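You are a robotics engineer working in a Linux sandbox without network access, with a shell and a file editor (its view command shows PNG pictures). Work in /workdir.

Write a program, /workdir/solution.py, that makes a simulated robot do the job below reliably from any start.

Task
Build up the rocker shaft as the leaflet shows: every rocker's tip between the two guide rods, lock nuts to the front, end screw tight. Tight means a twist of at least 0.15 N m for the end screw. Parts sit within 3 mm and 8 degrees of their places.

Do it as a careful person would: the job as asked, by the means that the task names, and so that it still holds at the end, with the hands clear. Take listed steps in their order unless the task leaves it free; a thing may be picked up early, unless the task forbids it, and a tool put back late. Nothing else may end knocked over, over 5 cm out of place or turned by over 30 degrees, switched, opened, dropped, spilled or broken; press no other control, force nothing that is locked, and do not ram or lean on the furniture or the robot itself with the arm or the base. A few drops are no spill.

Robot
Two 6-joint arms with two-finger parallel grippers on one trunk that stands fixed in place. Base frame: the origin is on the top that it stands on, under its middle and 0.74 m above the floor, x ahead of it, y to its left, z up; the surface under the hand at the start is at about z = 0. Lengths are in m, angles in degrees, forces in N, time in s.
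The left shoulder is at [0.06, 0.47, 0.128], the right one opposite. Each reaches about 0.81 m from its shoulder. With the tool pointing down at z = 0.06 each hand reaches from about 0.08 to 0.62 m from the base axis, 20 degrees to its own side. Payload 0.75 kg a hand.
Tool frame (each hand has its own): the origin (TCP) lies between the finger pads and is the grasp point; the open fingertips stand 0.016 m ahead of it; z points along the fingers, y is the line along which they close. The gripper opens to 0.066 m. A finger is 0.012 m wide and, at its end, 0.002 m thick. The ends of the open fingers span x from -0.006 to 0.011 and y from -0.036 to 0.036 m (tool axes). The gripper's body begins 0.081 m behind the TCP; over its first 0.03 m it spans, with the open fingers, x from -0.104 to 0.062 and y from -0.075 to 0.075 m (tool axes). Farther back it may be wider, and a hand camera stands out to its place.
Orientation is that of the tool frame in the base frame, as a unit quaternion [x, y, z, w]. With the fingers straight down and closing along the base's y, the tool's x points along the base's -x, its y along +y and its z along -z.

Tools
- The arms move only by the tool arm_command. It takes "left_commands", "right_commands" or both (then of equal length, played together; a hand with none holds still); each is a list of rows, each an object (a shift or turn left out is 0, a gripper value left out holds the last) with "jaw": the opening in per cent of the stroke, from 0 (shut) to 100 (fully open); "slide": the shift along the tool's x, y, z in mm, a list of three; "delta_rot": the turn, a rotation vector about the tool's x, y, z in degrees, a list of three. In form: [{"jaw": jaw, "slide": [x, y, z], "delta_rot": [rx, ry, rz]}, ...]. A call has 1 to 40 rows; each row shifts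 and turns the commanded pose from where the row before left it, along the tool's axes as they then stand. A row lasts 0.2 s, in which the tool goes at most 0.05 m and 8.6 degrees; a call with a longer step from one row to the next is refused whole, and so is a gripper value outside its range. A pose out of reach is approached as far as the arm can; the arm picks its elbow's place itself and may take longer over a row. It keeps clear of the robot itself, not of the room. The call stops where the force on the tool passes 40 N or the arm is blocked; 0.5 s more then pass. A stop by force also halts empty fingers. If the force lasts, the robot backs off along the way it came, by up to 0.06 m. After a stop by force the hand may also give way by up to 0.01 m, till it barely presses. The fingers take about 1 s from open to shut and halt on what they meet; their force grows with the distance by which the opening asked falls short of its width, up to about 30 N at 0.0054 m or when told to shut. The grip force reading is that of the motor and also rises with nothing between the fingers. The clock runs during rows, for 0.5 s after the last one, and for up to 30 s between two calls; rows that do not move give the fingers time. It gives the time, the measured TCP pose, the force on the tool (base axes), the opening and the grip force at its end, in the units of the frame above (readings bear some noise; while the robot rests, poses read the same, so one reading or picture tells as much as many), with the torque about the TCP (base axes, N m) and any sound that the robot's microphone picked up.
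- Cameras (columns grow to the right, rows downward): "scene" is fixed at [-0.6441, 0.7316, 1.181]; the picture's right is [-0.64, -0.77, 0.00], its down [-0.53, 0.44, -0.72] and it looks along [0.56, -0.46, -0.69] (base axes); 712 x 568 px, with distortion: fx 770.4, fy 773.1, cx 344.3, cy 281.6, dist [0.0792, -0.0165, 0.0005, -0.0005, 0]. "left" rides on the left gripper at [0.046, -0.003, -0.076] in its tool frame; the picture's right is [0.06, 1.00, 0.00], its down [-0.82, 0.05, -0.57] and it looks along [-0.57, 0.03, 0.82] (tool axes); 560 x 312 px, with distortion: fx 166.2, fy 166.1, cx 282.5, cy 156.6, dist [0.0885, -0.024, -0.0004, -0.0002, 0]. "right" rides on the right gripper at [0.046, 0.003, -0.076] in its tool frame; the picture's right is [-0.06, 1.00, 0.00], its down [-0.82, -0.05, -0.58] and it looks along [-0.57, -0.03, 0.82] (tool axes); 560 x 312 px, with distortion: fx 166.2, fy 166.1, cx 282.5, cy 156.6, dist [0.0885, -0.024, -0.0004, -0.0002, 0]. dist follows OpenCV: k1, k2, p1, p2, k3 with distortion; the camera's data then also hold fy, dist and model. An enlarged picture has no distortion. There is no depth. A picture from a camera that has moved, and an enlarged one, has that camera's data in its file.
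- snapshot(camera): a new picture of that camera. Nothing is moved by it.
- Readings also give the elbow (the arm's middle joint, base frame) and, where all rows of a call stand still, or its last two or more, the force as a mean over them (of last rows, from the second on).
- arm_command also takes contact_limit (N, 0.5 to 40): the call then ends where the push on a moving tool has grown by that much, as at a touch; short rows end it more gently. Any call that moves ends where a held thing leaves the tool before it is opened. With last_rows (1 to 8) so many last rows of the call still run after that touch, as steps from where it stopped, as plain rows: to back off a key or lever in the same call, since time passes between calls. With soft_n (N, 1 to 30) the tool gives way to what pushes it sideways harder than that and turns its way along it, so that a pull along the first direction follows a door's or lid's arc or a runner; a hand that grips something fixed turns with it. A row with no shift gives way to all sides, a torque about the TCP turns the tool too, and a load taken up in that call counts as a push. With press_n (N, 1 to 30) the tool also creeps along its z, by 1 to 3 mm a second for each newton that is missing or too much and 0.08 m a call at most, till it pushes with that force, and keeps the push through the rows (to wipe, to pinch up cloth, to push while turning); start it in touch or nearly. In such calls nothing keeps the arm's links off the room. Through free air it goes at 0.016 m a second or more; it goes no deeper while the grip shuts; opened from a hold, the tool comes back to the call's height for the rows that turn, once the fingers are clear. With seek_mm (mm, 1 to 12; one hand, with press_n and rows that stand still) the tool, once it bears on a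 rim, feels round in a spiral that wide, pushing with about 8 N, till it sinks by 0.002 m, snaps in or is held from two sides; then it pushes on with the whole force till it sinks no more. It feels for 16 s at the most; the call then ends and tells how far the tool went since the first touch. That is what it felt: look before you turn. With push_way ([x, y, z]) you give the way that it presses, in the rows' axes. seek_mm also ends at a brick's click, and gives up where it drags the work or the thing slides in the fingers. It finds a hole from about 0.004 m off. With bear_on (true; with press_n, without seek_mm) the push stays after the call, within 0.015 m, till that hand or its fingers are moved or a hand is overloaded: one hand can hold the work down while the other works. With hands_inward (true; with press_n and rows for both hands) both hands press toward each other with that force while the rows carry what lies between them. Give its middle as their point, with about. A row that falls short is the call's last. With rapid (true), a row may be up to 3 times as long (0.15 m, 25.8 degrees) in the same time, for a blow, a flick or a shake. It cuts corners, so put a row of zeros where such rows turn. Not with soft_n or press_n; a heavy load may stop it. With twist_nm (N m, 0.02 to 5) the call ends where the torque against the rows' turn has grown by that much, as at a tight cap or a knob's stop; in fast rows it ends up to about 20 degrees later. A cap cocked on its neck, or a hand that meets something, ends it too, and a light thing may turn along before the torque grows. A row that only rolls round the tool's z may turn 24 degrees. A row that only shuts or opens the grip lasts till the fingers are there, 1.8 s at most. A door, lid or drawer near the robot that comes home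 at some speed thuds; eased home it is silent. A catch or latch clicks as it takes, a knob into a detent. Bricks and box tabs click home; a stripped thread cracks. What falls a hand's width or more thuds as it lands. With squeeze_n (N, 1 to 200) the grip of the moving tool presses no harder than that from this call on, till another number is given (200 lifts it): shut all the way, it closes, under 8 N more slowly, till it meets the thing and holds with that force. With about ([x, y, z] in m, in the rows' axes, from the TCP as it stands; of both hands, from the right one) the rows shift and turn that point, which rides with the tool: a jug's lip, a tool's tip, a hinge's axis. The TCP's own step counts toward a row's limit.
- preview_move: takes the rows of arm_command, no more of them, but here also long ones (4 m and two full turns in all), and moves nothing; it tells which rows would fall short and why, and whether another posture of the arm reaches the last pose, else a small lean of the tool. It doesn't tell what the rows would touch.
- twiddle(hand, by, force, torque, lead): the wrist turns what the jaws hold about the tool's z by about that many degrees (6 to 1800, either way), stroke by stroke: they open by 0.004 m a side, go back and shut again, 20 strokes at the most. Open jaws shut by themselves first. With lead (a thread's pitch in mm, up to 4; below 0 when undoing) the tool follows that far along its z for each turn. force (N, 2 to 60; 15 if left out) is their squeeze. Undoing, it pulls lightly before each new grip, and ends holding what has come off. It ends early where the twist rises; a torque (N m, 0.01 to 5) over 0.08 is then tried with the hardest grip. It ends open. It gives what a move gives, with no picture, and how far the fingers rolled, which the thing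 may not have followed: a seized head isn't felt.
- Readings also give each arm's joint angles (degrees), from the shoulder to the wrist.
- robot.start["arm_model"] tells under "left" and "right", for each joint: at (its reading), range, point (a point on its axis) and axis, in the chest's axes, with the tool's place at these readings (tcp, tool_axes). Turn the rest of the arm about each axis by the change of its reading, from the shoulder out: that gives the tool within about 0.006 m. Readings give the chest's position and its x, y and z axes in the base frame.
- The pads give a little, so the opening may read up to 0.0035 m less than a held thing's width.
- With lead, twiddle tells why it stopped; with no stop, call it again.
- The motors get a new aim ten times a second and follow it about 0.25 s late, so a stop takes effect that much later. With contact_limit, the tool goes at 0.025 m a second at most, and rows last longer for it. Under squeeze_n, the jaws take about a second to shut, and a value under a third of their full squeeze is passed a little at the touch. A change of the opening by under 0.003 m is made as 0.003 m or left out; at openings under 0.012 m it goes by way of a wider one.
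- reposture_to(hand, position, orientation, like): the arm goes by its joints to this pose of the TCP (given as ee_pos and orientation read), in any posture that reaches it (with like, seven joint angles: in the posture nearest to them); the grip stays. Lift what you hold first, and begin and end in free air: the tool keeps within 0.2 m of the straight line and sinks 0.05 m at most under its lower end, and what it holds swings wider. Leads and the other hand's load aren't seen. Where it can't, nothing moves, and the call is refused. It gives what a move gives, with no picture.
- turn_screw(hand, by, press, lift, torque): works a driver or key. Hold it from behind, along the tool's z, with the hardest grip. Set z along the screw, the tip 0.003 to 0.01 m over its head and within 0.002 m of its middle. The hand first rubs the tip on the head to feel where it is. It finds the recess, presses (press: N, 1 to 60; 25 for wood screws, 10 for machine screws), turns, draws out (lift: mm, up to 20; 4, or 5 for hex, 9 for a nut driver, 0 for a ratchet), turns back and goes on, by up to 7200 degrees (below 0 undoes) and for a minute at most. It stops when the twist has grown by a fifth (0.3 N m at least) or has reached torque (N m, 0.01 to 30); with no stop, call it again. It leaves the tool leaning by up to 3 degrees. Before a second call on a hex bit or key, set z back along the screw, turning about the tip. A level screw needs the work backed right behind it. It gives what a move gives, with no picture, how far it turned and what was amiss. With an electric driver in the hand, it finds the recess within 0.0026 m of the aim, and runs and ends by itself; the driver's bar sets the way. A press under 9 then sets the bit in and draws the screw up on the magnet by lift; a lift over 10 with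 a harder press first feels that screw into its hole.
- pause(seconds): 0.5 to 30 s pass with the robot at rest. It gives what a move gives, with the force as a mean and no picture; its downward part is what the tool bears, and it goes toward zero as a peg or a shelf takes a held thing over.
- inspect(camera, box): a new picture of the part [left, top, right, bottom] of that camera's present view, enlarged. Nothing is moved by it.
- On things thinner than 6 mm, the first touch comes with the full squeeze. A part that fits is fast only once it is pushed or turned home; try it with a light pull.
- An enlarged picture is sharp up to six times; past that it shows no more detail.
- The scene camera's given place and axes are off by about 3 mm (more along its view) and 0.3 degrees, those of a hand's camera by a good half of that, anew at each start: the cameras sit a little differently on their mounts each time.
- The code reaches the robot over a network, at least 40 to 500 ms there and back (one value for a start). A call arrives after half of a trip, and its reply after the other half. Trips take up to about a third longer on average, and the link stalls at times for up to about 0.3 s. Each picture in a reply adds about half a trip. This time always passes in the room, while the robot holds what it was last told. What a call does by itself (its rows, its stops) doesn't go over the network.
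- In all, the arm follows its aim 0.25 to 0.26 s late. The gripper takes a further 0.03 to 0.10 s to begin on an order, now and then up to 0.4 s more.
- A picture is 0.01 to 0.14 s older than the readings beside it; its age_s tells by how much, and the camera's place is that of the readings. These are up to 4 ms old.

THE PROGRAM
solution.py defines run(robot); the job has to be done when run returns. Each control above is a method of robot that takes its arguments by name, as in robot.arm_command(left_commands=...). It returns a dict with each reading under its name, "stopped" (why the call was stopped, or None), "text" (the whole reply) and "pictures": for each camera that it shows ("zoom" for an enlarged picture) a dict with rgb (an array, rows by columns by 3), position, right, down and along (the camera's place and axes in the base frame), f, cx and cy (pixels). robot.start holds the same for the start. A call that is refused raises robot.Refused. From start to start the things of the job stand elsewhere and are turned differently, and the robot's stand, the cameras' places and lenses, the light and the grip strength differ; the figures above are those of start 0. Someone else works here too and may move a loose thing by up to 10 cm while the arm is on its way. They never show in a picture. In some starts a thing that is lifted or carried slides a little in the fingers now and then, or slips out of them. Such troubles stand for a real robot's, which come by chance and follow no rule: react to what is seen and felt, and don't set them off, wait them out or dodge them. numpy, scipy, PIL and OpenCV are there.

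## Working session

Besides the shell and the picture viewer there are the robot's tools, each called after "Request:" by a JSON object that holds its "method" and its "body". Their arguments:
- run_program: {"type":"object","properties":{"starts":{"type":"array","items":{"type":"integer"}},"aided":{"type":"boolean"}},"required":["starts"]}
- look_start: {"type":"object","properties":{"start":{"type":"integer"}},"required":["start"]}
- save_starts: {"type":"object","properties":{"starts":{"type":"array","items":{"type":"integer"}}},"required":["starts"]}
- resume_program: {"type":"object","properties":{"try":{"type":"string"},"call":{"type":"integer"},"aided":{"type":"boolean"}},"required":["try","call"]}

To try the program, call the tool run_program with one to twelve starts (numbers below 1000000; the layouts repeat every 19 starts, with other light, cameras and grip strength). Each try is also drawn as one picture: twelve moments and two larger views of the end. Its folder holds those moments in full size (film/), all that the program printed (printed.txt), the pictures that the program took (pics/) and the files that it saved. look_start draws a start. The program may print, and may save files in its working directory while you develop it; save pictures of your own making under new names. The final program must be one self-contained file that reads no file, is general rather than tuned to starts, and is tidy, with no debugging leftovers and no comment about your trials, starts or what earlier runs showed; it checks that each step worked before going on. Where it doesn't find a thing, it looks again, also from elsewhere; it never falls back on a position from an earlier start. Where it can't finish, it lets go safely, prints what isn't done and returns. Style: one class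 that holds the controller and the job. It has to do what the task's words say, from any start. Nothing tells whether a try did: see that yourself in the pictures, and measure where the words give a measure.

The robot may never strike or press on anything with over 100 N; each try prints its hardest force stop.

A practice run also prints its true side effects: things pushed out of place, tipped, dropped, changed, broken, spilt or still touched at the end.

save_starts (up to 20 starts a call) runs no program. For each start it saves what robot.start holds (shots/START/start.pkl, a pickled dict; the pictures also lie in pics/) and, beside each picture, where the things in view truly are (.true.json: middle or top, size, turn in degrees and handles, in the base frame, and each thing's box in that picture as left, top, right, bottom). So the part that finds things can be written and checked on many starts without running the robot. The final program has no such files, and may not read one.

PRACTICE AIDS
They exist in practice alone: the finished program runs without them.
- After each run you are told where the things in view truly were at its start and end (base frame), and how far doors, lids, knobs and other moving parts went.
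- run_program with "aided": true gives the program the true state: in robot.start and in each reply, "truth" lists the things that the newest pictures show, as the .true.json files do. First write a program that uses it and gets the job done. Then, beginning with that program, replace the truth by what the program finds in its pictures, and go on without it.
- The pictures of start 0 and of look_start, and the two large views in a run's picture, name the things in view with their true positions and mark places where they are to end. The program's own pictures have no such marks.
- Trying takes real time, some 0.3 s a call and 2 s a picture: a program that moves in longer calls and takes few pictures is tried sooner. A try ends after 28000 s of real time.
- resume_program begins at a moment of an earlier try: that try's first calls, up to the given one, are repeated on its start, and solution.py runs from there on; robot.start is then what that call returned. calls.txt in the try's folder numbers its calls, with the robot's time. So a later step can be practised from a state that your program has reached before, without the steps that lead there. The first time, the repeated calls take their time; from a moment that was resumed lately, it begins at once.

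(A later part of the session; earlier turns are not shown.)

```bash
cd /workdir; cat dev/src/b_est.py; cat dev/src/c_find.py
```

```text
class ShaftBuilder:
    """The controller and the job."""

    class Failed(Exception):
        """A step that could not be done."""

    def __init__(self, robot):
        self.robot = robot
        self.reply = robot.start
        self.covariance = np.zeros((0, 0))
        self.bodies = [self.new_body('trunk', (0, 0, 0))]
        self.jig = None
        self.stack = []
        self.arms = {hand: self.new_arm(hand) for hand in SIDE}

    # What is known: the arms' calibration and the bodies' poses.

    def new_state(self, sigmas):
        first = len(self.covariance)
        self.covariance = block_diag(self.covariance, np.diag(np.square(sigmas)))
        return np.arange(first, len(self.covariance))

    def new_arm(self, hand):
        p, R = self.read_pose(hand)
        position, axes = self.read_camera(self.robot.start['pictures'][hand])
        q = inverse(hand, p, R)
        return Record(hand=hand, cal=np.zeros(len(ARM_SIGMA)), state=self.new_state(ARM_SIGMA),
                      mount=(R.T @ (position - p), R.T @ axes), lens=self.robot.start['pictures'][hand],
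                      command=None, last_seen=q, lag=np.zeros(6), play=np.zeros(6), jaw=STROKE)

    def read_pose(self, hand):
        return (np.array(self.reply[hand + '_ee_pos']) * 1000,
                Rotation.from_quat(self.reply[hand + '_orientation']).as_matrix())

    @staticmethod
    def read_camera(picture):
        axes = np.array([picture['right'], picture['down'], picture['along']]).T
        return np.array(picture['position']) * 1000, Rotation.from_matrix(axes).as_matrix()

    def joints(self, hand):
        q = inverse(hand, *self.read_pose(hand))
        read = np.delete(self.reply[hand + '_joint angles'], 2)
        return q if q is not None and np.abs(q - read).max() < 1 else read

    def opening(self, hand):
        return self.reply[hand + '_gripper_width'] * 1000

    def tool(self, hand, q=None, cal=None):
        """Where the tool truly is at these joint readings."""
        q = self.joints(hand) if q is None else q
        cal = self.arms[hand].cal if cal is None else cal
        p, R, _ = forward(hand, q + cal[OFFSET] + cal[WOBBLE])
        return p + cal[BASE], R

    def camera(self, hand, q, cal=None):
        cal = self.arms[hand].cal if cal is None else cal
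        p, R = self.tool(hand, q, cal)
        position, axes = self.arms[hand].mount
        return p + R @ (position + cal[MOUNT_SHIFT]), R @ from_rotvec(cal[MOUNT_TURN]) @ axes

    def reach(self, hand, p, R, spare=0.):
        """Joint readings that truly put the tool there, or None if the arm can't."""
        cal = self.arms[hand].cal
        q = inverse(hand, p - cal[BASE], R)
        if q is None:
            return None
        q = wrap(q - cal[OFFSET] - cal[WOBBLE])
        return q if (q > JOINT_MIN + spare).all() and (q < JOINT_MAX - spare).all() else None

    def pose(self, body):
        """A body's pose is kept in the base frame, or in the frame of the tool that holds it."""
        if body.hand is None:
            return body.p, body.R
        p, R = self.tool(body.hand)
        return p + R @ body.p, R @ body.R

    @staticmethod
    def new_body(kind, p, yaw=0.):
        return Record(kind=kind, form=SHAPES[kind], p=np.array(p, float), R=turn(2, yaw),
                      hand=None, state=None, mounted=False)

    def doubt(self, body, sigmas, axes=np.eye(3)):
        """Forgets how well a body was known; sigmas are shifts and turns about the given axes."""
        if body.state is None:
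            body.state = self.new_state(np.zeros(6))
        self.covariance[body.state] = self.covariance[:, body.state] = 0
        frame = block_diag(axes, axes)
        self.covariance[np.ix_(body.state, body.state)] = frame @ np.diag(np.square(sigmas)) @ frame.T

    def keep(self, body, shift=20.):
        """Takes a body that stands on the table into the model."""
        self.doubt(body, [shift, shift] + ON_TABLE[2:])
        self.bodies.append(body)

    def correct(self, change):
        for arm in self.arms.values():
            arm.cal += change[arm.state]
        for body in self.bodies:
            if body.state is not None:
                body.p = body.p + change[body.state[:3]]
                body.R = from_rotvec(change[body.state[3:]]) @ body.R

    def remember(self):
        return (self.covariance.copy(), [(arm, arm.cal.copy()) for arm in self.arms.values()],
                [(body, body.p, body.R) for body in self.bodies])

    def go_back_to(self, memory):
        covariance, arms, bodies = memory
        self.covariance, self.bodies = covariance.copy(), [body for body, _, _ in bodies]
        for arm, cal in arms:
            arm.cal = cal.copy()
        for body, p, R in bodies:
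            body.p, body.R = p, R

    def forget(self, body):
        self.bodies = [other for other in self.bodies if other is not body]

    def loose(self, *kinds):
        """The parts that lie on the table, all or of the given kinds."""
        return [body for body in self.bodies
                if body.kind in (kinds or ORDER) and body.hand is None and not body.mounted]

    def age_wobble(self, arm, q):
        """The part of the error that belongs to one posture fades as the arm leaves it."""
        travel = np.linalg.norm(q - arm.last_seen)
        if travel > 0.3:
            kept, state = 0.95 * np.exp(-travel / 25), arm.state[WOBBLE]
            arm.cal[WOBBLE] *= kept
            self.covariance[state] *= kept
            self.covariance[:, state] *= kept
            self.covariance[state, state] += (1 - kept ** 2) * WOBBLE_SIGMA ** 2
            arm.last_seen = q

    def twists(self, frame, view):
        """How the tool's or the camera's frame moves with each number of the arm's calibration."""
        arm = self.arms[view.hand]
        p, R = frame(view.hand, view.q)
        result = np.zeros((6, len(self.covariance)))
        for k, step in zip(arm.state, np.eye(len(arm.cal)) * 1e-3):
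            moved, turned = frame(view.hand, view.q, arm.cal + step)
            spin = (turned @ R.T)[[2, 0, 1], [1, 2, 0]] / 1e-3
            result[:, k] = np.r_[(moved - p) / 1e-3 - np.cross(spin, p), spin]
        return result

    # Seeing.

    def photograph(self, hand, box):
        picture = self.robot.inspect(camera=hand, box=[int(round(v)) for v in box])['pictures']['zoom']
        return self.new_view(hand, picture)

    def look_at(self, hand, point, radius):
        """An enlarged picture of what lies within the radius of a point."""
        lens = self.arms[hand].lens
        eye, axes = self.camera(hand, self.joints(hand))
        local = (point - eye) @ axes
        local[2] = max(local[2], 0.3 * np.linalg.norm(local))
        matrix = np.array([[lens['f'], 0, lens['cx']], [0, lens.get('fy', lens['f']), lens['cy']], [0, 0, 1]])
        middle = cv2.projectPoints(local[None], np.zeros(3), np.zeros(3), matrix, np.array(lens['dist']))[0].ravel()
        size = np.array(lens['rgb'].shape[1::-1])
        half = size * np.clip(lens['f'] * radius * np.linalg.norm(local) / local[2] ** 2 / size[1], 1 / 12, 1 / 2)
        middle = np.clip(middle, half, size - half)
        return self.photograph(hand, np.r_[middle - half, middle + half])

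    def new_view(self, hand, picture):
        arm = self.arms[hand]
        position, axes = self.read_camera(picture)
        R = axes @ arm.mount[1].T
        q = inverse(hand, position - R @ arm.mount[0], R)
        self.age_wobble(arm, q)
        rgb = picture['rgb'].astype(np.float32)
        image = np.sqrt(rgb + 8) * 11 / np.sqrt(np.clip(np.median(rgb), 70, 200) + 8)
        return Record(hand=hand, q=q, opening=self.opening(hand), rgb=rgb, image=image, fields={},
                      smooth=cv2.GaussianBlur(image, (0, 0), 0.9), focal=picture['f'],
                      centre=np.array([picture['cx'], picture['cy']]), size=np.array(rgb.shape[1::-1]))

    def pose_in(self, view, body):
        if body.hand != view.hand:
            return self.pose(body)
        p, R = self.tool(view.hand, view.q)
        return p + R @ body.p, R @ body.R

    def project(self, view, points):
        eye, axes = self.camera(view.hand, view.q)
        local = (points - eye) @ axes
        return view.centre + view.focal * local[..., :2] / np.maximum(local[..., 2:], 1)

    def on_level(self, view, pixels, z):
        """The points at height z that these pixels show."""
        eye, axes = self.camera(view.hand, view.q)
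        flat = (np.array(pixels, float) - view.centre) / view.focal
        rays = np.concatenate([flat, np.ones_like(flat[..., :1])], -1) @ axes.T
        return eye + rays * (z - eye[2]) / np.minimum(rays[..., 2:], -0.2)

    def behind_fingers(self, view, points, margin=1.5):
        p, R = self.tool(view.hand, view.q)
        eye = self.camera(view.hand, view.q)[0]
        local = (np.vstack([eye, points]) - p) @ R
        hidden = np.zeros(len(points), bool)
        for sign in (1, -1):
            finger = local * [1, sign, 1] - [0, view.opening / 2, 0]
            hidden |= blocks_view(FINGER, finger[0], finger[1:], margin)
        return hidden

    def visible(self, view, points, owner=None):
        pixels = self.project(view, points)
        seen = ((pixels > 3) & (pixels < view.size - 4)).all(1)
        if not seen.any():
            return seen
        seen &= ~self.behind_fingers(view, points)
        eye = self.camera(view.hand, view.q)[0]
        others = [body for body in self.bodies if owner is None or body is not owner and not body.kind == owner.kind == 'jig']
        for body in others + [owner] * (owner is not None):
            p, R = self.pose_in(view, body)
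            local, local_eye = (points - p) @ R, (eye - p) @ R
            for solid in body.form.solids:
                seen &= ~blocks_view(solid, local_eye, local, -0.45 if body is owner else 0.2)
        return seen

    def edges(self, view, body, fine=False, spacing=5., heights=(-np.inf, np.inf)):
        """The edges that a body should show in a picture, about spacing pixels apart."""
        p, R = self.pose_in(view, body)
        eye, axes = self.camera(view.hand, view.q)
        pixel = max((p + R[:, 2] * min(body.form.height, heights[1]) - eye) @ axes[:, 2], 20) / view.focal
        points, tangents, loops = shape_edges(body.form, (eye - p) @ R, spacing / view.focal, fine and pixel < 0.24)
        wanted = (points[:, 2] > heights[0]) & (points[:, 2] < heights[1])
        seen = wanted & self.visible(view, p + points @ R.T, body)
        local, points, tangents = points[seen], p + points[seen] @ R.T, tangents[seen] @ R.T
        pixels = self.project(view, points)
        normals = (self.project(view, points + 0.01 * tangents) - pixels)[:, ::-1] * [-1, 1]
        normals /= np.linalg.norm(normals, axis=1, keepdims=True) + 1e-12
        return Record(local=local, points=points, pixels=pixels, normals=normals, loops=loops[seen],
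                      share=seen.sum() / max(wanted.sum(), 1), pixel=pixel)

    def match(self, view, edges, radius, angles=(0,), scales=(1,)):
        """Slides edges over the picture, up to radius pixels; gives the best score and place."""
        if len(edges.pixels) < 8:
            return 0., edges.pixels
        blur = int(np.clip(round(0.55 / edges.pixel), 1, 4))
        if blur not in view.fields:
            view.fields[blur] = edge_field(view.image, blur)
        steps = np.arange(-(radius // blur), radius // blur + 1) * blur * 1.
        shifts = np.stack(np.meshgrid(steps, steps), -1).reshape(-1, 1, 2)
        shifts = shifts[np.linalg.norm(shifts[:, 0], axis=1) <= radius + 0.5]
        middle, best = edges.pixels.mean(0), (-1., None)
        for angle, scale in product(angles, scales):
            spin = turn(2, angle)[:2, :2].T
            pixels = middle + (edges.pixels - middle) @ spin * scale
            scores = np.concatenate([edge_strength(view.fields[blur], pixels + some, edges.normals @ spin).mean(1)
                                     for some in np.array_split(shifts, len(shifts) // 8000 + 1)])
            if scores.max() > best[0]:
                best = scores.max(), pixels + shifts[scores.argmax(), 0]
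        return best

    def fit(self, view, bodies, matched=(), reach=4.):
        """Corrects the whole model from the edges of these bodies (iterated Kalman update).

        matched: (body, edges, pixels) that match gave; the fit sets out from those.
        """
        size = len(self.covariance)
        change = np.zeros(size)
        for stage in [None] * (3 if matched else 0) + [reach, reach, reach * 0.6, 2., 1.5, 1.5]:
            frames = self.twists(self.camera, view), self.twists(self.tool, view)
            information, pull = np.zeros((size, size)), np.zeros(size)
            for body, edges, offsets, weights in self.observe(view, bodies, matched, stage):
                normal, gradient = self.edge_equations(view, edges, offsets, weights)
                motion = self.relative_twists(view, body, *frames)
                information += motion.T @ normal @ motion
                pull += motion.T @ (gradient + normal @ motion @ change)
            gain = self.covariance @ np.linalg.inv(np.eye(size) + information @ self.covariance)
            self.correct(gain @ pull - change)
            change = gain @ pull
        self.covariance = (gain + gain.T) / 2

    def observe(self, view, bodies, matched, reach):
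        if reach is None:
            for body, edges, pixels in matched:
                p, R = self.pose_in(view, body)
                edges.points = p + edges.local @ R.T
                offsets = ((pixels - self.project(view, edges.points)) * edges.normals).sum(1)
                yield body, edges, offsets, np.ones(len(offsets))
            return
        for body in bodies:
            edges = self.edges(view, body, fine=reach <= 2)
            if len(edges.points) >= 8:
                offsets, weights = measure_edges(view.smooth, edges.pixels, edges.normals, max(reach, 1.5))
                yield body, edges, offsets, weights / (1 + (offsets / (0.5 * reach)) ** 2)

    def edge_equations(self, view, edges, offsets, weights):
        """Normal equations for a body's twist, allowing for a small bias in each loop of edges."""
        eye, axes = self.camera(view.hand, view.q)
        local = (edges.points - eye) @ axes
        depthwise = -(edges.normals * local[:, :2]).sum(1) / local[:, 2]
        rate = view.focal / local[:, 2:] * np.c_[edges.normals, depthwise] @ axes.T
        loops = edges.loops[:, None] == np.unique(edges.loops)
        biases = np.c_[loops, loops * edges.normals[:, :1], loops * edges.normals[:, 1:]]
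        sigmas = np.repeat([0.4 + 0.12 / edges.pixel, 0.25 + 0.03 / edges.pixel], [loops.shape[1], 2 * loops.shape[1]])
        design = np.c_[rate, np.cross(edges.points, rate), biases]
        normal, gradient = design.T * weights @ design, design.T @ (weights * offsets)
        share = normal[:6, 6:] @ np.linalg.inv(normal[6:, 6:] + np.diag(sigmas ** -2.))
        return normal[:6, :6] - share @ normal[6:, :6], gradient[:6] - share @ gradient[6:]

    def relative_twists(self, view, body, camera_twists, tool_twists):
        held = body.hand == view.hand
        motion = held * tool_twists - camera_twists
        if body.state is not None:
            p = self.pose_in(view, body)[0]
            axes = self.tool(view.hand, view.q)[1] if held else np.eye(3)
            spins = np.radians(axes)
            motion[:, body.state] += np.block([[axes, np.cross(p, spins.T).T], [np.zeros((3, 3)), spins]])
        return motion

    def agreement(self, view, body):
        """The share of a body's edges that are found where the model has them."""
        edges = self.edges(view, body)
        if len(edges.points) < 8:
            return 0.
        slack = 1 + 0.35 / edges.pixel
        offsets, weights = measure_edges(view.smooth, edges.pixels, edges.normals, 2 * slack)
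        return np.mean((np.abs(offsets) < slack) & (weights > 0.2))

    # Finding things.

    def track(self, view, bodies=None):
        """Finds known bodies again and corrects the model; gives those found and those gone."""
        camera_twists, tool_twists = self.twists(self.camera, view), self.twists(self.tool, view)
        matched, gone, steady = [], [], []
        for body in self.loose() + [self.jig] if bodies is None else bodies:
            edges = self.edges(view, body)
            if body.kind == 'jig':
                steady += [body] * (len(edges.points) > 30)
                continue
            if edges.share < 0.6 or len(edges.points) < 12:
                continue
            motion = self.relative_twists(view, body, camera_twists, tool_twists)
            shift = motion[:3] + np.cross(motion[3:].T, edges.points.mean(0)).T
            sigma = np.sqrt(np.linalg.eigvalsh(shift @ self.covariance @ shift.T)[-1])
            angles = (0,) if body.kind in ROUND else (0, -4, 4, -8, 8)
            score, pixels = self.match(view, edges, min(7 + 3 * sigma, 20) / edges.pixel, angles)
            if score < PLAIN_MATCH:
                gone.append(body)
                continue
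            if body.hand is None and np.abs(pixels - edges.pixels).max() * edges.pixel > 2.5 + 3 * sigma:
                self.doubt(body, ON_TABLE)
            matched.append((body, edges, pixels))
        found = [body for body, _, _ in matched]
        if found or steady:
            self.fit(view, found + steady, matched)
        return found, gone

    def round_spots(self, view):
        """Pixels with a rim or a ring of a part's size round them, on the table."""
        corners = self.on_level(view, view.size * [[0, 0], [1, 0], [0, 1], [1, 1]], 14)[:, :2]
        low, high = np.maximum(corners.min(0), TABLE[0]), np.minimum(corners.max(0), TABLE[1])
        if (high - low < 40).any():
            return []
        x, y = np.meshgrid(np.arange(low[0], high[0]), np.arange(low[1], high[1]))
        pixels = self.project(view, np.dstack([x, y, np.full(x.shape, 14.)]))
        field = edge_field(sample(view.smooth, pixels), 1)
        cells = np.dstack([x, y]) - low
        score = np.max([np.mean([edge_strength(field, cells + radius * normal, normal)
                                 for normal in circle(1, corners=16)], 0) for radius in (9.7, 13.5)], 0)
        score *= ((pixels > 8) & (pixels < view.size - 8)).all(2)
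        peaks = (score == cv2.dilate(score, np.ones((21, 21)))) & (score > 0.5)
        return pixels[peaks][np.argsort(-score[peaks])[:20]]

    def kinds_by_colour(self, view, pixel):
        """What the part round this pixel can be, by the colour of its top."""
        def ring(radius):
            return sample(view.rgb, self.project(view, level(circle(radius), 0) + self.on_level(view, pixel, 14)))

        table = np.median(np.r_[ring(32), ring(42)], 0)
        light, red, yellow = colour_of(np.median(ring(11.8), 0), table)
        if red > 0.3 and red > yellow + 0.15:
            return ['exhaust']
        if yellow > 0.33:
            return ['intake'] if np.mean(colour_of(ring(24), table)[2] > 0.3) > 0.06 else ['collar']
        if light < -0.3:
            return ['sleeve']
        return ['pedestal', 'cap'] if red + yellow > 0.07 else []

    def best_pose(self, view, kind, pixel):
        """The best match for a part of this kind with the middle of its top near the pixel."""
        best = Record(score=0.)
        place = self.on_level(view, pixel, SHAPES[kind].height) * [1, 1, 0]
        for yaw in (0,) if kind in ROUND else range(0, 360, 12):
            body = self.new_body(kind, place, yaw)
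            edges = self.edges(view, body, spacing=max(4, view.focal / np.linalg.norm(place - self.camera(view.hand, view.q)[0]) * 3))
            if edges.share > 0.65:
                score, pixels = self.match(view, edges, 6 / edges.pixel, (0,) if kind in ROUND else (-4, 0, 4))
                if score > best.score:
                    best = Record(score=score, body=body, edges=edges, pixels=pixels)
        return best

    def detect(self, view):
        """Takes the parts that are new in this picture into the model."""
        for pixel in self.round_spots(view):
            spot = self.on_level(view, pixel, 14)
            if not self.visible(view, spot[None] + 8 * UP)[0] or self.distance(spot[None], self.bodies)[0] < 7:
                continue
            options = [self.best_pose(view, kind, pixel) for kind in self.kinds_by_colour(view, pixel)]
            best = max(options, key=lambda option: option.score, default=Record(score=0.))
            if best.score > SURE_MATCH:
                self.keep(best.body)
                self.fit(view, [best.body], [(best.body, best.edges, best.pixels)])

    def update(self, view):
        """Brings the model up to date with a picture of the table."""
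        found, gone = self.track(view)
        for body in gone:
            self.forget(body)
        self.detect(view)
        return found

    def find_shaft_top(self, view):
        """A stand-in for the jig with its shaft's top where the picture has it, or None."""
        eye, _ = self.camera(view.hand, view.q)
        pixel = (eye[2] - SHAFT_TOP) / view.focal
        normals = np.r_[circle(1), circle(1, corners=16)]
        rings = Record(pixels=view.size / 2 + np.r_[circle(9), circle(4, corners=16)] / pixel, normals=normals, pixel=pixel)
        score, pixels = self.match(view, rings, view.size[0] / 2, scales=np.geomspace(0.8, 1.3, 9))
        scale = pixels.std(0).mean() / rings.pixels.std(0).mean()
        top = eye + (self.on_level(view, pixels.mean(0), SHAFT_TOP) - eye) / scale
        return self.new_body('jig', top - SHAFT_TOP * UP) if score > SURE_MATCH else None

    def fit_jig(self, view, stand_in):
        """Matches the jig's head and its foot apart, since the camera's tilt is not known yet."""
        def match(jig, heights, radius):
            edges = self.edges(view, stand_in, heights=heights)
            return jig, edges, self.match(view, edges, radius / edges.pixel, range(-6, 7, 3), (0.96, 1, 1.04))[1]

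        yaws = [yaw_of(self.jig.R)] if self.jig else [a + b for a in (0, 15, -15, 30, -30, 45) for b in (0, 180, 90, 270)]
        for yaw in yaws:
            memory, stand_in.R = self.remember(), turn(2, yaw)
            jig = self.jig or self.new_body('jig', stand_in.p * [1, 1, 0], yaw)
            if jig is not self.jig:
                self.keep(jig, 30)
            self.fit(view, [jig], [match(jig, (215, 300), 2), match(jig, (-1, 15), 50)], reach=6)
            if self.agreement(view, jig) > 0.75:
                self.jig = jig
                return True
            self.go_back_to(memory)
        return False

    def find_jig(self, hand):
        """Looks straight down on the shaft, which also gives the arm its first calibration."""
        spots = [(x, y, 0) for y in (15, -60, 90) for x in (220, 160, 285)]
        for spot in ([self.jig.p] * 2 if self.jig else []) + spots:
            for radius in (240, 135):
                q = self.pose_above(hand, np.array(spot, float) + 420 * UP)
                if q is None:
                    break
                self.travel(hand, q)
                view = self.look_at(hand, np.array(spot, float), radius)
                stand_in = self.find_shaft_top(view)
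                if stand_in is None:
                    break
                spot = stand_in.p
            else:
                if self.fit_jig(view, stand_in):
                    return
        raise self.Failed('the jig was not found')

    def pose_above(self, hand, eye):
        """Joint readings with the camera at the eye, looking down between the fingers."""
        for swing, lean in sorted(product(range(0, 50, 5), (33, 28, 38)), key=lambda way: way[0] + abs(way[1] - 33)):
            R = leaning(-SIDE[hand] * (90 + swing), lean)
            q = self.reach(hand, eye - R @ self.arms[hand].mount[0], R, 1)
            if q is not None:
                return q
        return None

    def colour_maps(self, view):
        """The colours of a wide picture against the table's, and where the fingers leave it free."""
        x, y = np.meshgrid(np.arange(0, view.size[0], 3.), np.arange(0, view.size[1], 3.))
        pixels = np.dstack([x, y])
        points = self.on_level(view, pixels, 0)
        free = ~self.behind_fingers(view, points.reshape(-1, 3), 3).reshape(x.shape) & (y < 0.6 * view.size[1])
        rgb = sample(view.rgb, pixels)
        on_table = free & (np.abs(points[..., :2] - [200, 0]) < [250, 350]).all(2)
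        return *colour_of(rgb, np.median(rgb[on_table], 0)), free, points

    def fit_to_masks(self, kind, views, masks, place):
        """The pose in which a body covers the most of what the masks reward."""
        cameras = [self.camera(view.hand, view.q) for view in views]

        def cover(pose):
            corners = SHAPES[kind].solids[0].corners @ turn(2, pose[2]).T + [pose[0], pose[1], 0]
            total = 0.
            for view, mask, (eye, axes) in zip(views, masks, cameras):
                local = (corners - eye) @ axes
                pixels = (view.centre + view.focal * local[:, :2] / np.maximum(local[:, 2:], 10)) / 3
                outline = cv2.convexHull(np.round(pixels * 16).astype(np.int32))
                total += mask[cv2.fillConvexPoly(np.zeros(mask.shape, np.uint8), outline, 1, shift=4) > 0].sum()
            return total

        def climb(pose):
            score = cover(pose)
            for step in (32, 16, 8, 4, 2, 1):
                while True:
                    moves = [pose + step * np.array(move) * [1, 1, 0.3] for move in product((-1, 0, 1), repeat=3)]
                    scores = [cover(move) for move in moves]
                    if max(scores) <= score:
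                        break
                    score, pose = max(scores), moves[int(np.argmax(scores))]
            return score, pose

        _, pose = max((climb(np.r_[place[:2], yaw]) for yaw in range(0, 360, 45)), key=lambda result: result[0])
        return self.new_body(kind, (pose[0], pose[1], 0), pose[2])

    def find_furnishings(self, views):
        """Finds the leaflet's stand and the block with the screw and the key, in wide pictures."""
        paper, wood, handle = [], [], []
        for view in views:
            light, red, yellow, free, points = self.colour_maps(view)
            near = free & ((points[..., :2] > TABLE[0]) & (points[..., :2] < TABLE[1])).all(2)
            bare = np.abs(red) + np.abs(yellow) < 0.1
            white = (light > 0.25) & (red + yellow > 0.1) & (yellow < 0.3)
            paper.append((free * (white - 2. * (bare & near)), near & white, points))
            brown = (light > 0) & (red > 0.15) & (red < 0.5) & (yellow > 0.25) & (yellow < 0.6)
            wood.append((near * (1. * brown - bare), near & brown, points))
            green = near & (red < -0.3)
            eye = self.camera(view.hand, view.q)[0]
            handle.extend(points[green] + (eye - points[green]) * 84 / eye[2])
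        for kind, maps, width in (('leaflet', paper, 7), ('block', wood, 5)):
            blobs = [points[cv2.erode(mask.astype(np.uint8), np.ones((width, width))) > 0] for _, mask, points in maps]
            blob = max(blobs, key=len)
            if len(blob):
                body = self.fit_to_masks(kind, views, [reward for reward, _, _ in maps], np.median(blob, 0))
                if kind == 'block' and handle and (np.median(handle, 0) - body.p) @ body.R[:, 1] < 0:
                    body.R = body.R @ turn(2, 180)
                self.bodies = [other for other in self.bodies if other.kind != kind] + [body]

    def missing(self):
        wanted = ORDER[len(self.stack):]
        return [kind for kind in set(wanted) if len(self.loose(kind)) < wanted.count(kind)]

    def survey(self, x=220.):
        """Both hands look the table over from high up, each from its own side."""
        wide = []
        for hand in SIDE:
            for y in (80, 220, 360):
                q = self.reach(hand, np.array([x, SIDE[hand] * y, 330]), leaning(-SIDE[hand] * 90, 22))
                if q is None:
                    continue
                self.travel(hand, q, STROKE)
                for box in TILES:
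                    self.update(self.photograph(hand, box))
                wide.append(self.photograph(hand, (0, 0, 560, 312)))
        self.find_furnishings(wide)
```

```bash
cd /workdir; cat dev/src/d_move.py
```

```text
    # Keeping clear.

    def distance(self, points, bodies):
        """A lower bound on each point's distance from these bodies."""
        nearest = np.full(len(points), 100.)
        for body in bodies:
            local = (points - body.p) @ body.R
            for solid in body.form.solids:
                boxed = np.linalg.norm(np.maximum(np.maximum(solid.low - local, local - solid.high), 0), axis=1)
                close = boxed < nearest
                if close.any():
                    planar = (local[close] @ solid.planes[:, :3].T + solid.planes[:, 3]).max(1)
                    nearest[close] = np.minimum(nearest[close], np.where(boxed[close] > 0, np.maximum(planar, boxed[close]), planar))
        return nearest

    def clearance(self, hand, q, opening, ignore=(), table=True):
        """How much more room than they need the hand, its load and the forearm have at this posture."""
        p, R = self.tool(hand, q)
        finger = FINGER_POINTS + [0, opening / 2, 0]
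        loads = [wire(solid, 12) @ body.R.T + body.p for body in self.bodies
                 if body.hand == hand and all(body is not other for other in ignore) for solid in body.form.solids]
        local = np.concatenate([finger, finger * [1, -1, 1], PALM_POINTS, *loads])
        needs = np.interp(local[:, 2], [-81, 0], [7, 2])
        wrist = p - R[:, 2] * WRIST_TO_TCP
        links = np.r_[np.linspace(p - R[:, 2] * 130, wrist, 4), np.linspace(wrist, forward(hand, q)[2], 10)]
        points, needs = np.r_[p + local @ R.T, links], np.r_[needs, np.full(len(links), 50.)]
        others = [body for body in self.bodies if body.hand is None and all(body is not other for other in ignore)]
        room = self.distance(points, others)
        return ((np.minimum(room, points[:, 2]) if table else room) - needs).min()

    def steps_between(self, hand, start, goal, shift, angle):
        middle = (start + goal) / 2
        poses = [forward(hand, q) for q in (start, (start + middle) / 2, middle, (middle + goal) / 2, goal)]
        return int(np.ceil(4 * max(max(np.linalg.norm(b[0] - a[0]) / shift, np.linalg.norm(to_rotvec(b[1] @ a[1].T)) / angle, 0.01)
                                   for a, b in zip(poses, poses[1:]))))

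    def route(self, hand, goal, opening):
        """Postures to pass through on a clear way to the goal."""
        start = self.joints(hand)
        ends = [(self.tool(hand, q)[0], self.clearance(hand, q, opening) - 1) for q in (start, goal)]
        verdicts = {}

        def clear(a, b):
            key = a.tobytes() + b.tobytes()
            if key not in verdicts:
                postures = np.linspace(a, b, self.steps_between(hand, a, b, 18, 7) + 1)
                verdicts[key] = all(self.clearance(hand, q, opening) > min(
                    14, *(room + 0.15 * np.linalg.norm(self.tool(hand, q)[0] - p) for p, room in ends))
                    for q in postures[np.argsort(np.arange(len(postures)) % 4, kind='stable')])
            return verdicts[key]

        def raised(q):
            p, R = self.tool(hand, q)
            options = [self.reach(hand, p + rise * UP - back * R[:, 2], R) for rise in (40, 100, 180, 260) for back in (0, 60)]
            return [q] + [option for option in options if option is not None]

        def length(way):
            return np.linalg.norm(np.diff(way, axis=0) * [8, 7, 6, 2, 3, 0.7], axis=1).sum()

        random = np.random.default_rng(0)
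        high = np.clip((start + goal) / 2 * [1, 0, 0, 1, 0.5, 1] + [0, -10, 80, 0, 45, 0]
                       + random.normal(size=(12, 6)) * [12, 12, 15, 10, 15, 10], JOINT_MIN, JOINT_MAX)
        ways = [[start, a, *via, b, goal] for a, b in product(raised(start), raised(goal)) for via in [[]] + [[q] for q in high]]
        for way in sorted(ways, key=length):
            if all(clear(a, b) for a, b in zip(way, way[1:])):
                return [b for a, b in zip(way, way[1:]) if b is not a]
        raise self.Failed('no clear way for the arm')

    # Moving.

    def rows_for(self, hand, commands):
        poses = [forward(hand, q) for q in [self.arms[hand].command, *commands]]
        return [{'slide': ((b[0] - a[0]) @ a[1]).tolist(), 'delta_rot': to_rotvec(a[1].T @ b[1]).tolist()}
                for a, b in zip(poses, poses[1:])]

    def lead(self, hand, q, direction):
        """How far its command is ahead of each joint that moves in that direction."""
        arm, load = self.arms[hand], gravity_load(hand, q)
        return SAG * load + arm.lag + direction * (PLAY + PLAY_BY_LOAD * np.abs(load) + arm.play)

    def anchor(self, hand):
        """Rows go on from the last command, so a command that isn't known is set anew."""
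        q = self.joints(hand)
        self.arms[hand].command = q + self.lead(hand, q, 0)
        p, R, _ = forward(hand, self.arms[hand].command)
        self.reply = self.robot.reposture_to(hand=hand, position=(p / 1000).tolist(), like=np.insert(q, 2, 0).tolist(),
                                             orientation=Rotation.from_matrix(R).as_quat().tolist())

    def send(self, hand, commands, **options):
        """Plays joint commands, one a row; tells whether they ran to their end."""
        arm = self.arms[hand]
        for first in range(0, len(commands), 40):
            batch = commands[first:first + 40]
            self.reply = self.robot.arm_command(**{hand + '_commands': self.rows_for(hand, batch)}, **options)
            arm.command = batch[-1]
            if self.reply['stopped'] or 'out of reach' in self.reply['text']:
                arm.command = None
                return False
        return True

    def glide(self, hand, way, speed=30., learn=True, **options):
        """Moves through these postures at up to speed mm a row, allowing for friction and sag.

        A joint only follows once its command leads it by its dead band, so each leg begins by
        taking that up. Where the joints then come to rest corrects the model of both.
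        """
        arm = self.arms[hand]
        if arm.command is None:
            self.anchor(hand)
        q, commands = self.joints(hand), [arm.command]
        for goal in way:
            direction = np.sign(goal - q) * (np.abs(goal - q) > 0.08)
            first, last = (np.where(direction, end + self.lead(hand, end, direction), commands[-1]) for end in (q, goal))
            count = self.steps_between(hand, q, goal, speed, 6)
            shares = np.arange(1, count + 1) / count
            if count > 3:
                shares = np.r_[0.4 / count, shares[:-1], 1 - 0.4 / count, 1]
            commands += [np.minimum(first + (last - first) * share, JOINT_MAX + 1) for share in shares]
            q = goal
        done = self.send(hand, commands[1:] + commands[-1:], **options)
        if done and learn:
            short = np.clip(q - self.joints(hand), -0.6, 0.6)
            arm.lag += 0.3 * np.abs(direction) * short
            arm.play += 0.15 * direction * short
        return done

    def travel(self, hand, goal, opening=None):
        if opening is not None and abs(opening - self.arms[hand].jaw) > 1:
            self.set_jaws(hand, opening)
        if not self.glide(hand, self.route(hand, goal, self.opening(hand))):
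            raise self.Failed('the arm was stopped on its way')

    def pose_error(self, hand, p, R, point, q=None):
        """From the tool's pose to this one: the shift of a point of the tool, and the turn."""
        now, axes = self.tool(hand, q)
        return np.r_[p + R @ point - now - axes @ point, to_rotvec(R @ axes.T)]

    def misfit(self, hand, p, R, point):
        return np.linalg.norm(self.pose_error(hand, p, R, point) * ERROR_WEIGHTS)

    def nudge(self, hand, p, R, point, learn=True):
        """One short move toward a pose. Each joint that moves adds scatter, so only those that pay do."""
        q = self.joints(hand)
        error = self.pose_error(hand, p, R, point, q) * ERROR_WEIGHTS
        rates = np.array([error - self.pose_error(hand, p, R, point, q + step) * ERROR_WEIGHTS
                          for step in 0.5 * np.eye(6)]).T / 0.5
        options = []
        for chosen in (list(c) for count in range(1, 7) for c in combinations(range(6), count)):
            step = np.zeros(6)
            step[chosen] = np.linalg.lstsq(rates[:, chosen], error, rcond=1e-3)[0]
            step = np.clip(q + step, JOINT_MIN - 0.5, JOINT_MAX + 0.5) - q
            scatter = np.sum((rates * STEP_SCATTER)[:, chosen] ** 2) + 0.01 * step @ step
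            options.append((np.sum((error - rates @ step) ** 2) + 0.5 * scatter, step))
        if not self.glide(hand, [q + min(options, key=lambda option: option[0])[1]], 4, learn):
            raise self.Failed('the arm was stopped')

    def settle(self, hand, p, R, tolerance, point=FINGERTIP, tries=6, learn=True):
        """Brings a point of the tool to a pose close by, and gives the error that is left."""
        for _ in range(tries):
            if self.misfit(hand, p, R, point) < tolerance:
                break
            self.nudge(hand, p, R, point, learn)
        return self.misfit(hand, p, R, point)

    def slide(self, hand, p, R, speed=10., learn=True, **options):
        """Moves the tool along a straight line; tells whether it got there unhindered."""
        start = self.tool(hand)[0]
        count = int(np.linalg.norm(p - start) / 45) + 1
        way = [self.reach(hand, start + (p - start) * (k + 1) / count, R, -0.8) for k in range(count)]
        if any(q is None for q in way):
            raise self.Failed('a place is out of reach')
        return self.glide(hand, way, speed, learn, **options)

    def set_jaws(self, hand, opening, **options):
        self.arms[hand].jaw = opening = float(np.clip(opening, 0, STROKE))
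        self.reply = self.robot.arm_command(**{hand + '_commands': [{'jaw': 100 * opening / STROKE}]}, **options)

    def park(self, hand):
        self.travel(hand, self.reach(hand, np.array([220., SIDE[hand] * 360, 340]), leaning(-SIDE[hand] * 90, 22)))

    def take_turn(self, hand):
        """Gets the other arm out of this one's way."""
        other = next(name for name in SIDE if name != hand)
        p = self.tool(other)[0]
        if p[1] * SIDE[other] < 320 or p[2] < 300:
            self.park(other)
```

```bash
cd /workdir; cat dev/src/e_hand.py; cat dev/hook.py; cat dev/mk.sh; cat dev/e2.py
```

```text
    # Planning.

    @staticmethod
    def grips(part, leans):
        """The tool's poses in the part's frame, the best first."""
        options = []
        for (point, heading, width, cost), lean in product(GRIPS[part.kind], leans):
            R, slant = leaning(heading, lean), np.sin(np.radians(lean))
            point = np.r_[point[:2], max(point[2], 2.6 + 4.5 * abs(slant))]
            options.append(Record(p=point - R @ (FINGERTIP - [3 * slant, 0, 0]), R=R, point=point, width=width,
                                  cost=cost + (abs(lean) - 30) ** 2 / 100 + 2 * (lean < 0)))
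        return sorted(options, key=lambda grip: grip.cost)

    def posture(self, hand, grip, p, R, spare=1.5):
        """Joint readings for this grip on a part in the given pose, or None."""
        return self.reach(hand, p + R @ grip.p, R @ grip.R, spare)

    def access(self, hand, grip, part, p, R):
        """The widest opening with which the hand can come to a part in this pose, or None."""
        postures = [self.posture(hand, grip, p + rise * UP, R) for rise in (0, 20, HOVER)]
        if any(q is None for q in postures):
            return None
        for opening in np.minimum(grip.width + np.array([20, 13]), STROKE):
            if all(self.clearance(hand, q, opening, [part]) > 0 for q in postures):
                return opening
        return None

    def seat_on_shaft(self, hand, grip, part):
        """The turn, and the lowest height, at which this grip can bring a part onto the shaft."""
        if part.kind in ROUND:
            turns = [turn(2, -SIDE[hand] * (90 + swing) - yaw_of(grip.R)) for swing in (0, 15, -15, 30, 45, 60)]
        else:
            turns = [self.jig.R @ turn(2, -90)]
        lowest = self.next_height()
        for R in turns:
            if self.posture(hand, grip, self.on_shaft(SHAFT_TOP + HOVER), R) is not None:
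                for z in np.maximum([224, 229, 234], lowest):
                    q = self.posture(hand, grip, self.on_shaft(z), R)
                    if q is not None and self.clearance(hand, q, grip.width + 8, [part, *self.stack[-1:]]) > 0:
                        return Record(R=R, z=z)
        return None

    def on_shaft(self, z):
        return self.jig.p + z * UP

    def next_height(self):
        return SEAT + sum(part.form.height for part in self.stack)

    def plans(self, part, p, R, leans):
        """The ways in which a hand can take a part in this pose, the best first."""
        plans = []
        for hand, grip in product(SIDE, self.grips(part, leans)):
            q = self.posture(hand, grip, p, R)
            if q is not None:
                plans.append(Record(part=part, hand=hand, grip=grip,
                                    cost=grip.cost + self.strain(q) + 2 * (SIDE[hand] * p[1] < 0)))
        for plan in sorted(plans, key=lambda plan: plan.cost):
            plan.opening = self.access(plan.hand, plan.grip, part, p, R)
            if plan.opening:
                yield plan

    def direct_plan(self, part, p, R):
        """A plan that takes a part from this pose straight onto the shaft, or None."""
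        return next((plan for plan in self.plans(part, p, R, THREADING_LEANS)
                     if self.seat_on_shaft(plan.hand, plan.grip, part)), None)

    def staging_place(self, hand, grip, part):
        """A free place where this grip can put a part down so that a better one can take it up."""
        spots = np.array(list(product(range(120, 480, 25), range(-350, 351, 25), [8.])))
        room = self.distance(spots, [body for body in self.bodies if body is not part])
        spots = spots[room > part.form.solids[0].size + 22] * [1, 1, 0]
        handy = self.jig.p * [0, 1, 0] + [290, SIDE[hand] * 170, 0]
        yaws = range(0, 360, 45) if part.kind in ROUND else yaw_of(self.jig.R) - 90 + np.array([0, 25, -25, 50, -50, 80, -80])
        places = [(p, turn(2, yaw)) for p in sorted(spots, key=lambda p: np.linalg.norm(p - handy))[:40] for yaw in yaws]
        postures = [self.posture(hand, grip, *place, 4) for place in places]
        costs = [np.inf if q is None else self.strain(q) + np.linalg.norm(p - handy) / 60 for q, (p, _) in zip(postures, places)]
        for index in np.argsort(costs)[:min(60, np.isfinite(costs).sum())]:
            p, R = places[index]
            opening = self.access(hand, grip, part, p, R)
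            plan = opening and self.direct_plan(part, p, R)
            if plan and plan.cost < 6:
                return Record(p=p, R=R, opening=opening)
        return None

    def choose(self, kind):
        """The best plan for any loose part of this kind, or None."""
        direct = [self.direct_plan(part, part.p, part.R) for part in self.loose(kind)]
        if any(direct):
            return min(filter(None, direct), key=lambda plan: plan.cost)
        plans = [plan for part in self.loose(kind) for plan in islice(self.plans(part, part.p, part.R, ALL_LEANS), 4)]
        return next((plan for plan in sorted(plans, key=lambda plan: plan.cost)
                     if self.staging_place(plan.hand, plan.grip, plan.part)), None)

    @staticmethod
    def strain(q):
        """A cost that grows as the wrist twists, the arm stretches and joints near their limits."""
        margins = np.minimum(q - JOINT_MIN, JOINT_MAX - q)
        return (q[3] / 45) ** 2 + (q[5] / 120) ** 2 + 3 * np.sum(np.maximum(1 - margins / [5, 10, 35, 10, 20, 15], 0) ** 2)

    # Handling.

    def tool_pose_for(self, part, p, R):
        """The tool's pose that gives the held part this one."""
        return p - R @ part.R.T @ part.p, R @ part.R.T

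    def pick(self, part, plan):
        """Takes a part from the table; False if it turns out to lie elsewhere."""
        hand, grip, planned = plan.hand, plan.grip, part.p
        self.take_turn(hand)
        self.travel(hand, self.posture(hand, grip, part.p + HOVER * UP, part.R, 0), plan.opening)
        self.update(self.look_at(hand, part.p, 75))
        for rise, radius in ((HOVER, 40), (12, 30)):
            if all(part is not body for body in self.bodies) or np.linalg.norm(part.p - planned) > 15:
                return False
            if rise < HOVER:
                self.slide(hand, part.p + part.R @ grip.p + rise * UP, part.R @ grip.R)
            self.track(self.look_at(hand, part.p + part.R @ grip.point, radius), [part])
        self.settle(hand, part.p + part.R @ grip.p + 12 * UP, part.R @ grip.R, 1.5)
        self.slide(hand, part.p + part.R @ grip.p + UP, part.R @ grip.R, 6)
        self.settle(hand, part.p + part.R @ grip.p, part.R @ grip.R, 1.2, tries=3, learn=False)
        self.set_jaws(hand, 0, squeeze_n=200)
        p, R = self.tool(hand)
        part.hand, part.p, part.R = hand, (part.p - p) @ R, R.T @ part.R
        part.p[1] -= (part.p + part.R @ grip.point)[1]
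        self.doubt(part, [2, 1, 2, 2, 4, 2])
        self.slide(hand, p + HOVER * UP, R)
        return True

    def align(self, part, p, R, tolerance):
        """Brings the held part to a pose by the shaft, going by what the hand's camera shows."""
        hand = part.hand
        for _ in range(4):
            self.track(self.look_at(hand, self.pose(part)[0], 34), [part, self.jig])
            pose = self.tool_pose_for(part, self.on_shaft(p), R)
            if self.misfit(hand, *pose, part.p) < tolerance:
                return
            self.settle(hand, *pose, 0.8 * tolerance, part.p)

    def grip_on(self, part, width):
        """The grip as it truly is."""
        return Record(p=-part.p @ part.R, R=part.R.T, width=width)

    def let_go(self, part, opening):
        hand = part.hand
        part.p, part.R = self.pose(part)
        part.hand = None
        self.set_jaws(hand, opening)

    def put_down(self, part):
        hand = part.hand
        place = self.staging_place(hand, self.grip_on(part, self.opening(hand)), part)
        self.travel(hand, self.reach(hand, *self.tool_pose_for(part, place.p + HOVER * UP, place.R)))
        self.track(self.look_at(hand, self.pose(part)[0], 45), [part])
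        self.slide(hand, *self.tool_pose_for(part, place.p + 8 * UP, place.R))
        self.settle(hand, *self.tool_pose_for(part, place.p + 6 * UP, place.R), 2, part.p)
        self.slide(hand, *self.tool_pose_for(part, place.p - 1.5 * UP, place.R), 4, False)
        self.let_go(part, place.opening)
        part.p, part.R = part.p * [1, 1, 0], turn(2, yaw_of(part.R))
        self.doubt(part, [3, 3] + ON_TABLE[2:])
        p, R = self.tool(hand)
        self.slide(hand, p + HOVER * UP, R)
        self.track(self.look_at(hand, part.p, 50), [part])

    def thread(self, part, seat):
        hand = part.hand
        self.travel(hand, self.reach(hand, *self.tool_pose_for(part, self.on_shaft(SHAFT_TOP + 25), seat.R)))
        self.align(part, SHAFT_TOP + 25, seat.R, 3)
        self.slide(hand, *self.tool_pose_for(part, self.on_shaft(SHAFT_TOP + 6), seat.R))
        self.align(part, SHAFT_TOP + 6, seat.R, 1)
        self.set_jaws(hand, 0, squeeze_n=self.light)
        for _ in range(10):
            z = self.pose(part)[0][2]
            if z < seat.z + 3:
                break
            self.nudge(hand, *self.tool_pose_for(part, self.on_shaft(max(z - 9, seat.z)), seat.R), part.p, False)
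        self.track(self.look_at(hand, self.pose(part)[0], 34), [part, self.jig])
        self.let_go(part, self.opening(hand) + 9)
        part.mounted, part.p, part.R = True, self.on_shaft(self.next_height()), seat.R
        self.stack.append(part)
        p, R = self.tool(hand)
        self.slide(hand, np.r_[p[:2], SHAFT_TOP + 45], R)

    def mount(self, kind):
        for _ in range(4):
            plan = self.choose(kind)
            part = plan.part
            if self.pick(part, plan):
                self.track(self.look_at(plan.hand, self.pose(part)[0], 45), [part])
                grip = self.grip_on(part, self.opening(plan.hand))
                seat = 12 < np.degrees(np.arcsin(grip.R[2, 0])) < 46 and self.seat_on_shaft(plan.hand, grip, part)
                if seat:
                    return self.thread(part, seat)
                self.put_down(part)



# ---- debug build only ----
import pickle, sys, time, traceback, zlib, base64
np.set_printoptions(suppress=True, linewidth=220, precision=2)


class Counter:
    def __init__(s, robot):
        s._robot = robot; s.start = robot.start; s.Refused = robot.Refused; s.n = 0; s.truth = robot.start.get('truth'); s.calls = []; s.moves = []
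    def __getattr__(s, name):
        def call(**kw):
            r = getattr(s._robot, name)(**kw); s.n += 1
            s.calls.append((s.n, name, kw, {k: v for k, v in r.items() if k != 'pictures'}))
            if r.get('truth'): s.truth = r['truth']
            extra = [l for l in r['text'].split('\n') if l.strip() and not l.startswith(('left_', 'right_', 'chest', 'time_s', 'left joints', 'right joints'))]
            if name not in ('inspect', 'snapshot') and (r.get('stopped') or extra) and s.loud: print(f'   [{s.n} {name}]', r.get('stopped') or '', ' | '.join(extra)[:400])
            return r
        return call
    loud = True


class Debug(ShaftBuilder):
    def __init__(s, robot):
        super().__init__(Counter(robot)); s.shots = []; s.views = []; s.states = {}
    def log(s, *a):
        print(f"[{s.robot.n} t={s.reply['time_s']:.0f} v{len(s.views)}]", *a)
    def dump(s):
        d = {k: v for k, v in s.__dict__.items() if k not in ('robot', 'shots', 'views', 'states')}
        d['reply'] = {k: v for k, v in s.reply.items() if k != 'pictures'}
        class P(pickle.Pickler):
            def persistent_id(_, o):
                for k, f in SHAPES.items():
                    if o is f: return k
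                if isinstance(o, np.ndarray) and o.ndim == 3 and o.dtype == np.uint8: return 'rgb'
        import io; f = io.BytesIO(); P(f).dump(d); return zlib.compress(f.getvalue())
    def load(s, blob):
        import io
        class U(pickle.Unpickler):
            def persistent_load(_, k): return np.zeros((312, 560, 3), np.uint8) if k == 'rgb' else SHAPES[k]
        s.__dict__.update(U(io.BytesIO(zlib.decompress(blob))).load())
    def mark(s, tag=''):
        s.states[s.robot.n] = s.dump(); s.log('MARK', tag)
    def new_view(s, hand, picture):
        f = sys._getframe(1); names = []
        while f and len(names) < 2:
            if f.f_code.co_name not in ('photograph', 'look_at', 'new_view'): names.append(f.f_code.co_name)
            f = f.f_back
        s.shots.append(dict(n=s.robot.n, hand=hand, state=s.dump(), where='<'.join(names), truth=s.robot.truth,
                            picture={**picture, 'rgb': cv2.imencode('.png', picture['rgb'])[1]}))
        v = super().new_view(hand, picture); s.views.append(None); return v
    def stat(s, hand):
        r = s.reply; return f"F={r[hand + '_ft_force']} T={r[hand + '_torque']} w={r[hand + '_gripper_width'] * 1000:.1f} g={r[hand + '_gripper_force']}"
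    def settle(s, hand, p, R, tolerance, point=FINGERTIP, **k):
        n, e0 = s.robot.n, s.pose_error(hand, p, R, point); e = super().settle(hand, p, R, tolerance, point, **k)
        if s.verbose: s.log(' settle', e0, '->', s.pose_error(hand, p, R, point), s.robot.n - n, 'moves')
        return e
    def slide(s, hand, p, R, *a, **k):
        ok = super().slide(hand, p, R, *a, **k)
        if s.verbose: s.log(' slide', ok, p, 'err', s.pose_error(hand, p, R, FINGERTIP), s.stat(hand))
        return ok
    def set_jaws(s, hand, opening, **k):
        super().set_jaws(hand, opening, **k)
        if s.verbose: s.log(' jaws', opening, s.stat(hand))
    def track(s, view, bodies=None):
        found, gone = super().track(view, bodies)
        if s.verbose and bodies:
            for x in bodies:
                if x.kind != 'jig':
                    p, R = s.pose(x)
                    s.log(' track', x.kind, 'GONE' if any(x is g for g in gone) else 'ok' if any(x is g for g in found) else 'unseen', 'p', p, 'axis', np.degrees(R[:2, 2]), 'yaw %.1f' % yaw_of(R), 'agree %.2f' % s.agreement(view, x), 'inhand' * (x.hand is not None), x.p if x.hand else '', 'jig', s.jig.p[:2])
        return found, gone
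    def pick(s, part, plan):
        s.log('PICK', part.kind, part.p[:2], 'yaw %.0f' % yaw_of(part.R), plan.hand, 'cost %.1f' % plan.cost, plan.opening, 'lean %.0f head %.0f' % (np.degrees(np.arcsin(plan.grip.R[2, 0])), yaw_of(plan.grip.R)), s.posture(plan.hand, plan.grip, part.p, part.R))
        return super().pick(part, plan)
    def put_down(s, part):
        s.log('PUT DOWN'); return super().put_down(part)
    def glide(s, hand, way, *a, **k):
        q0 = s.joints(hand); ok = super().glide(hand, way, *a, **k); q = s.joints(hand)
        s.robot.moves.append((hand, s.arms[hand].command, q, way[-1], (way[-2] if len(way) > 1 else q0), ok, any(x.hand == hand for x in s.bodies), sys._getframe(1).f_code.co_name)); return ok
    def nudge(s, hand, p, R, point, learn=True):
        super().nudge(hand, p, R, point, learn)
        if s.verbose and sys._getframe(1).f_code.co_name != 'settle': s.log(' nudge z %.1f' % (p + R @ point)[2], 'err', s.pose_error(hand, p, R, point), s.stat(hand))
    verbose = True
    def scene(s, name, point, half=60):
        c = s.robot.start['pictures']['scene']; v = np.array([c['right'], c['down'], c['along']]) @ (np.array(point) / 1000 - c['position'])
        u = v[:2] / v[2] * c['f'] + [c['cx'], c['cy']]
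        p = s.robot.inspect(camera='scene', box=[int(x) for x in (u[0] - half, u[1] - half * .8, u[0] + half, u[1] + half * .8)])['pictures']['zoom']
        cv2.imwrite(name + '.png', p['rgb'][:, :, ::-1])
    def save(s):
        s.states[s.robot.n] = s.dump()
        pickle.dump(dict(shots=s.shots, states=s.states, calls=s.robot.calls, moves=s.robot.moves, start={k: v for k, v in s.robot.start.items() if k != 'pictures'}), open('rec.pkl', 'wb'))


def run(robot):
    if 'RESUME' in globals():
        b = Debug.__new__(Debug); b.robot = Counter(robot); b.shots = []; b.views = []; b.states = {}
        b.load(base64.b85decode(RESUME[1])); b.robot.n = RESUME[0]
    else:
        b = Debug(robot)
    try:
        main(b)
    except Exception:
        traceback.print_exc(file=sys.stdout)
    b.save()
    print('\n' * 1500)
#!/bin/bash
# mk.sh EXPERIMENT.py -> debug build ; mk.sh (no arg) -> final build
cd /workdir
if [ -z "$1" ]; then cat dev/src/*.py > solution.py; else cat dev/src/*.py dev/hook.py "$@" > solution.py; fi
python3 -c "import ast;ast.parse(open('solution.py').read())" && echo built


def main(b):
    b.light = 5
    for hand in SIDE:
        b.take_turn(hand); b.find_jig(hand); b.log('jig', b.jig.p, yaw_of(b.jig.R), b.arms[hand].cal[:9])
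    b.park('right')
    b.survey()
    b.log([(x.kind[:3], x.p[:2].round(), round(yaw_of(x.R))) for x in b.bodies], b.missing())
    b.bodies = [x for x in b.bodies if x.kind != 'leaflet']
    b.mark('surveyed')
    for kind in ORDER:
        b.mount(kind)
        b.mark('threaded')
    b.look_at('right', b.on_shaft(255), 30); b.scene('s_' + kind, b.on_shaft(150), 80)
    print('\n' * 30)
```

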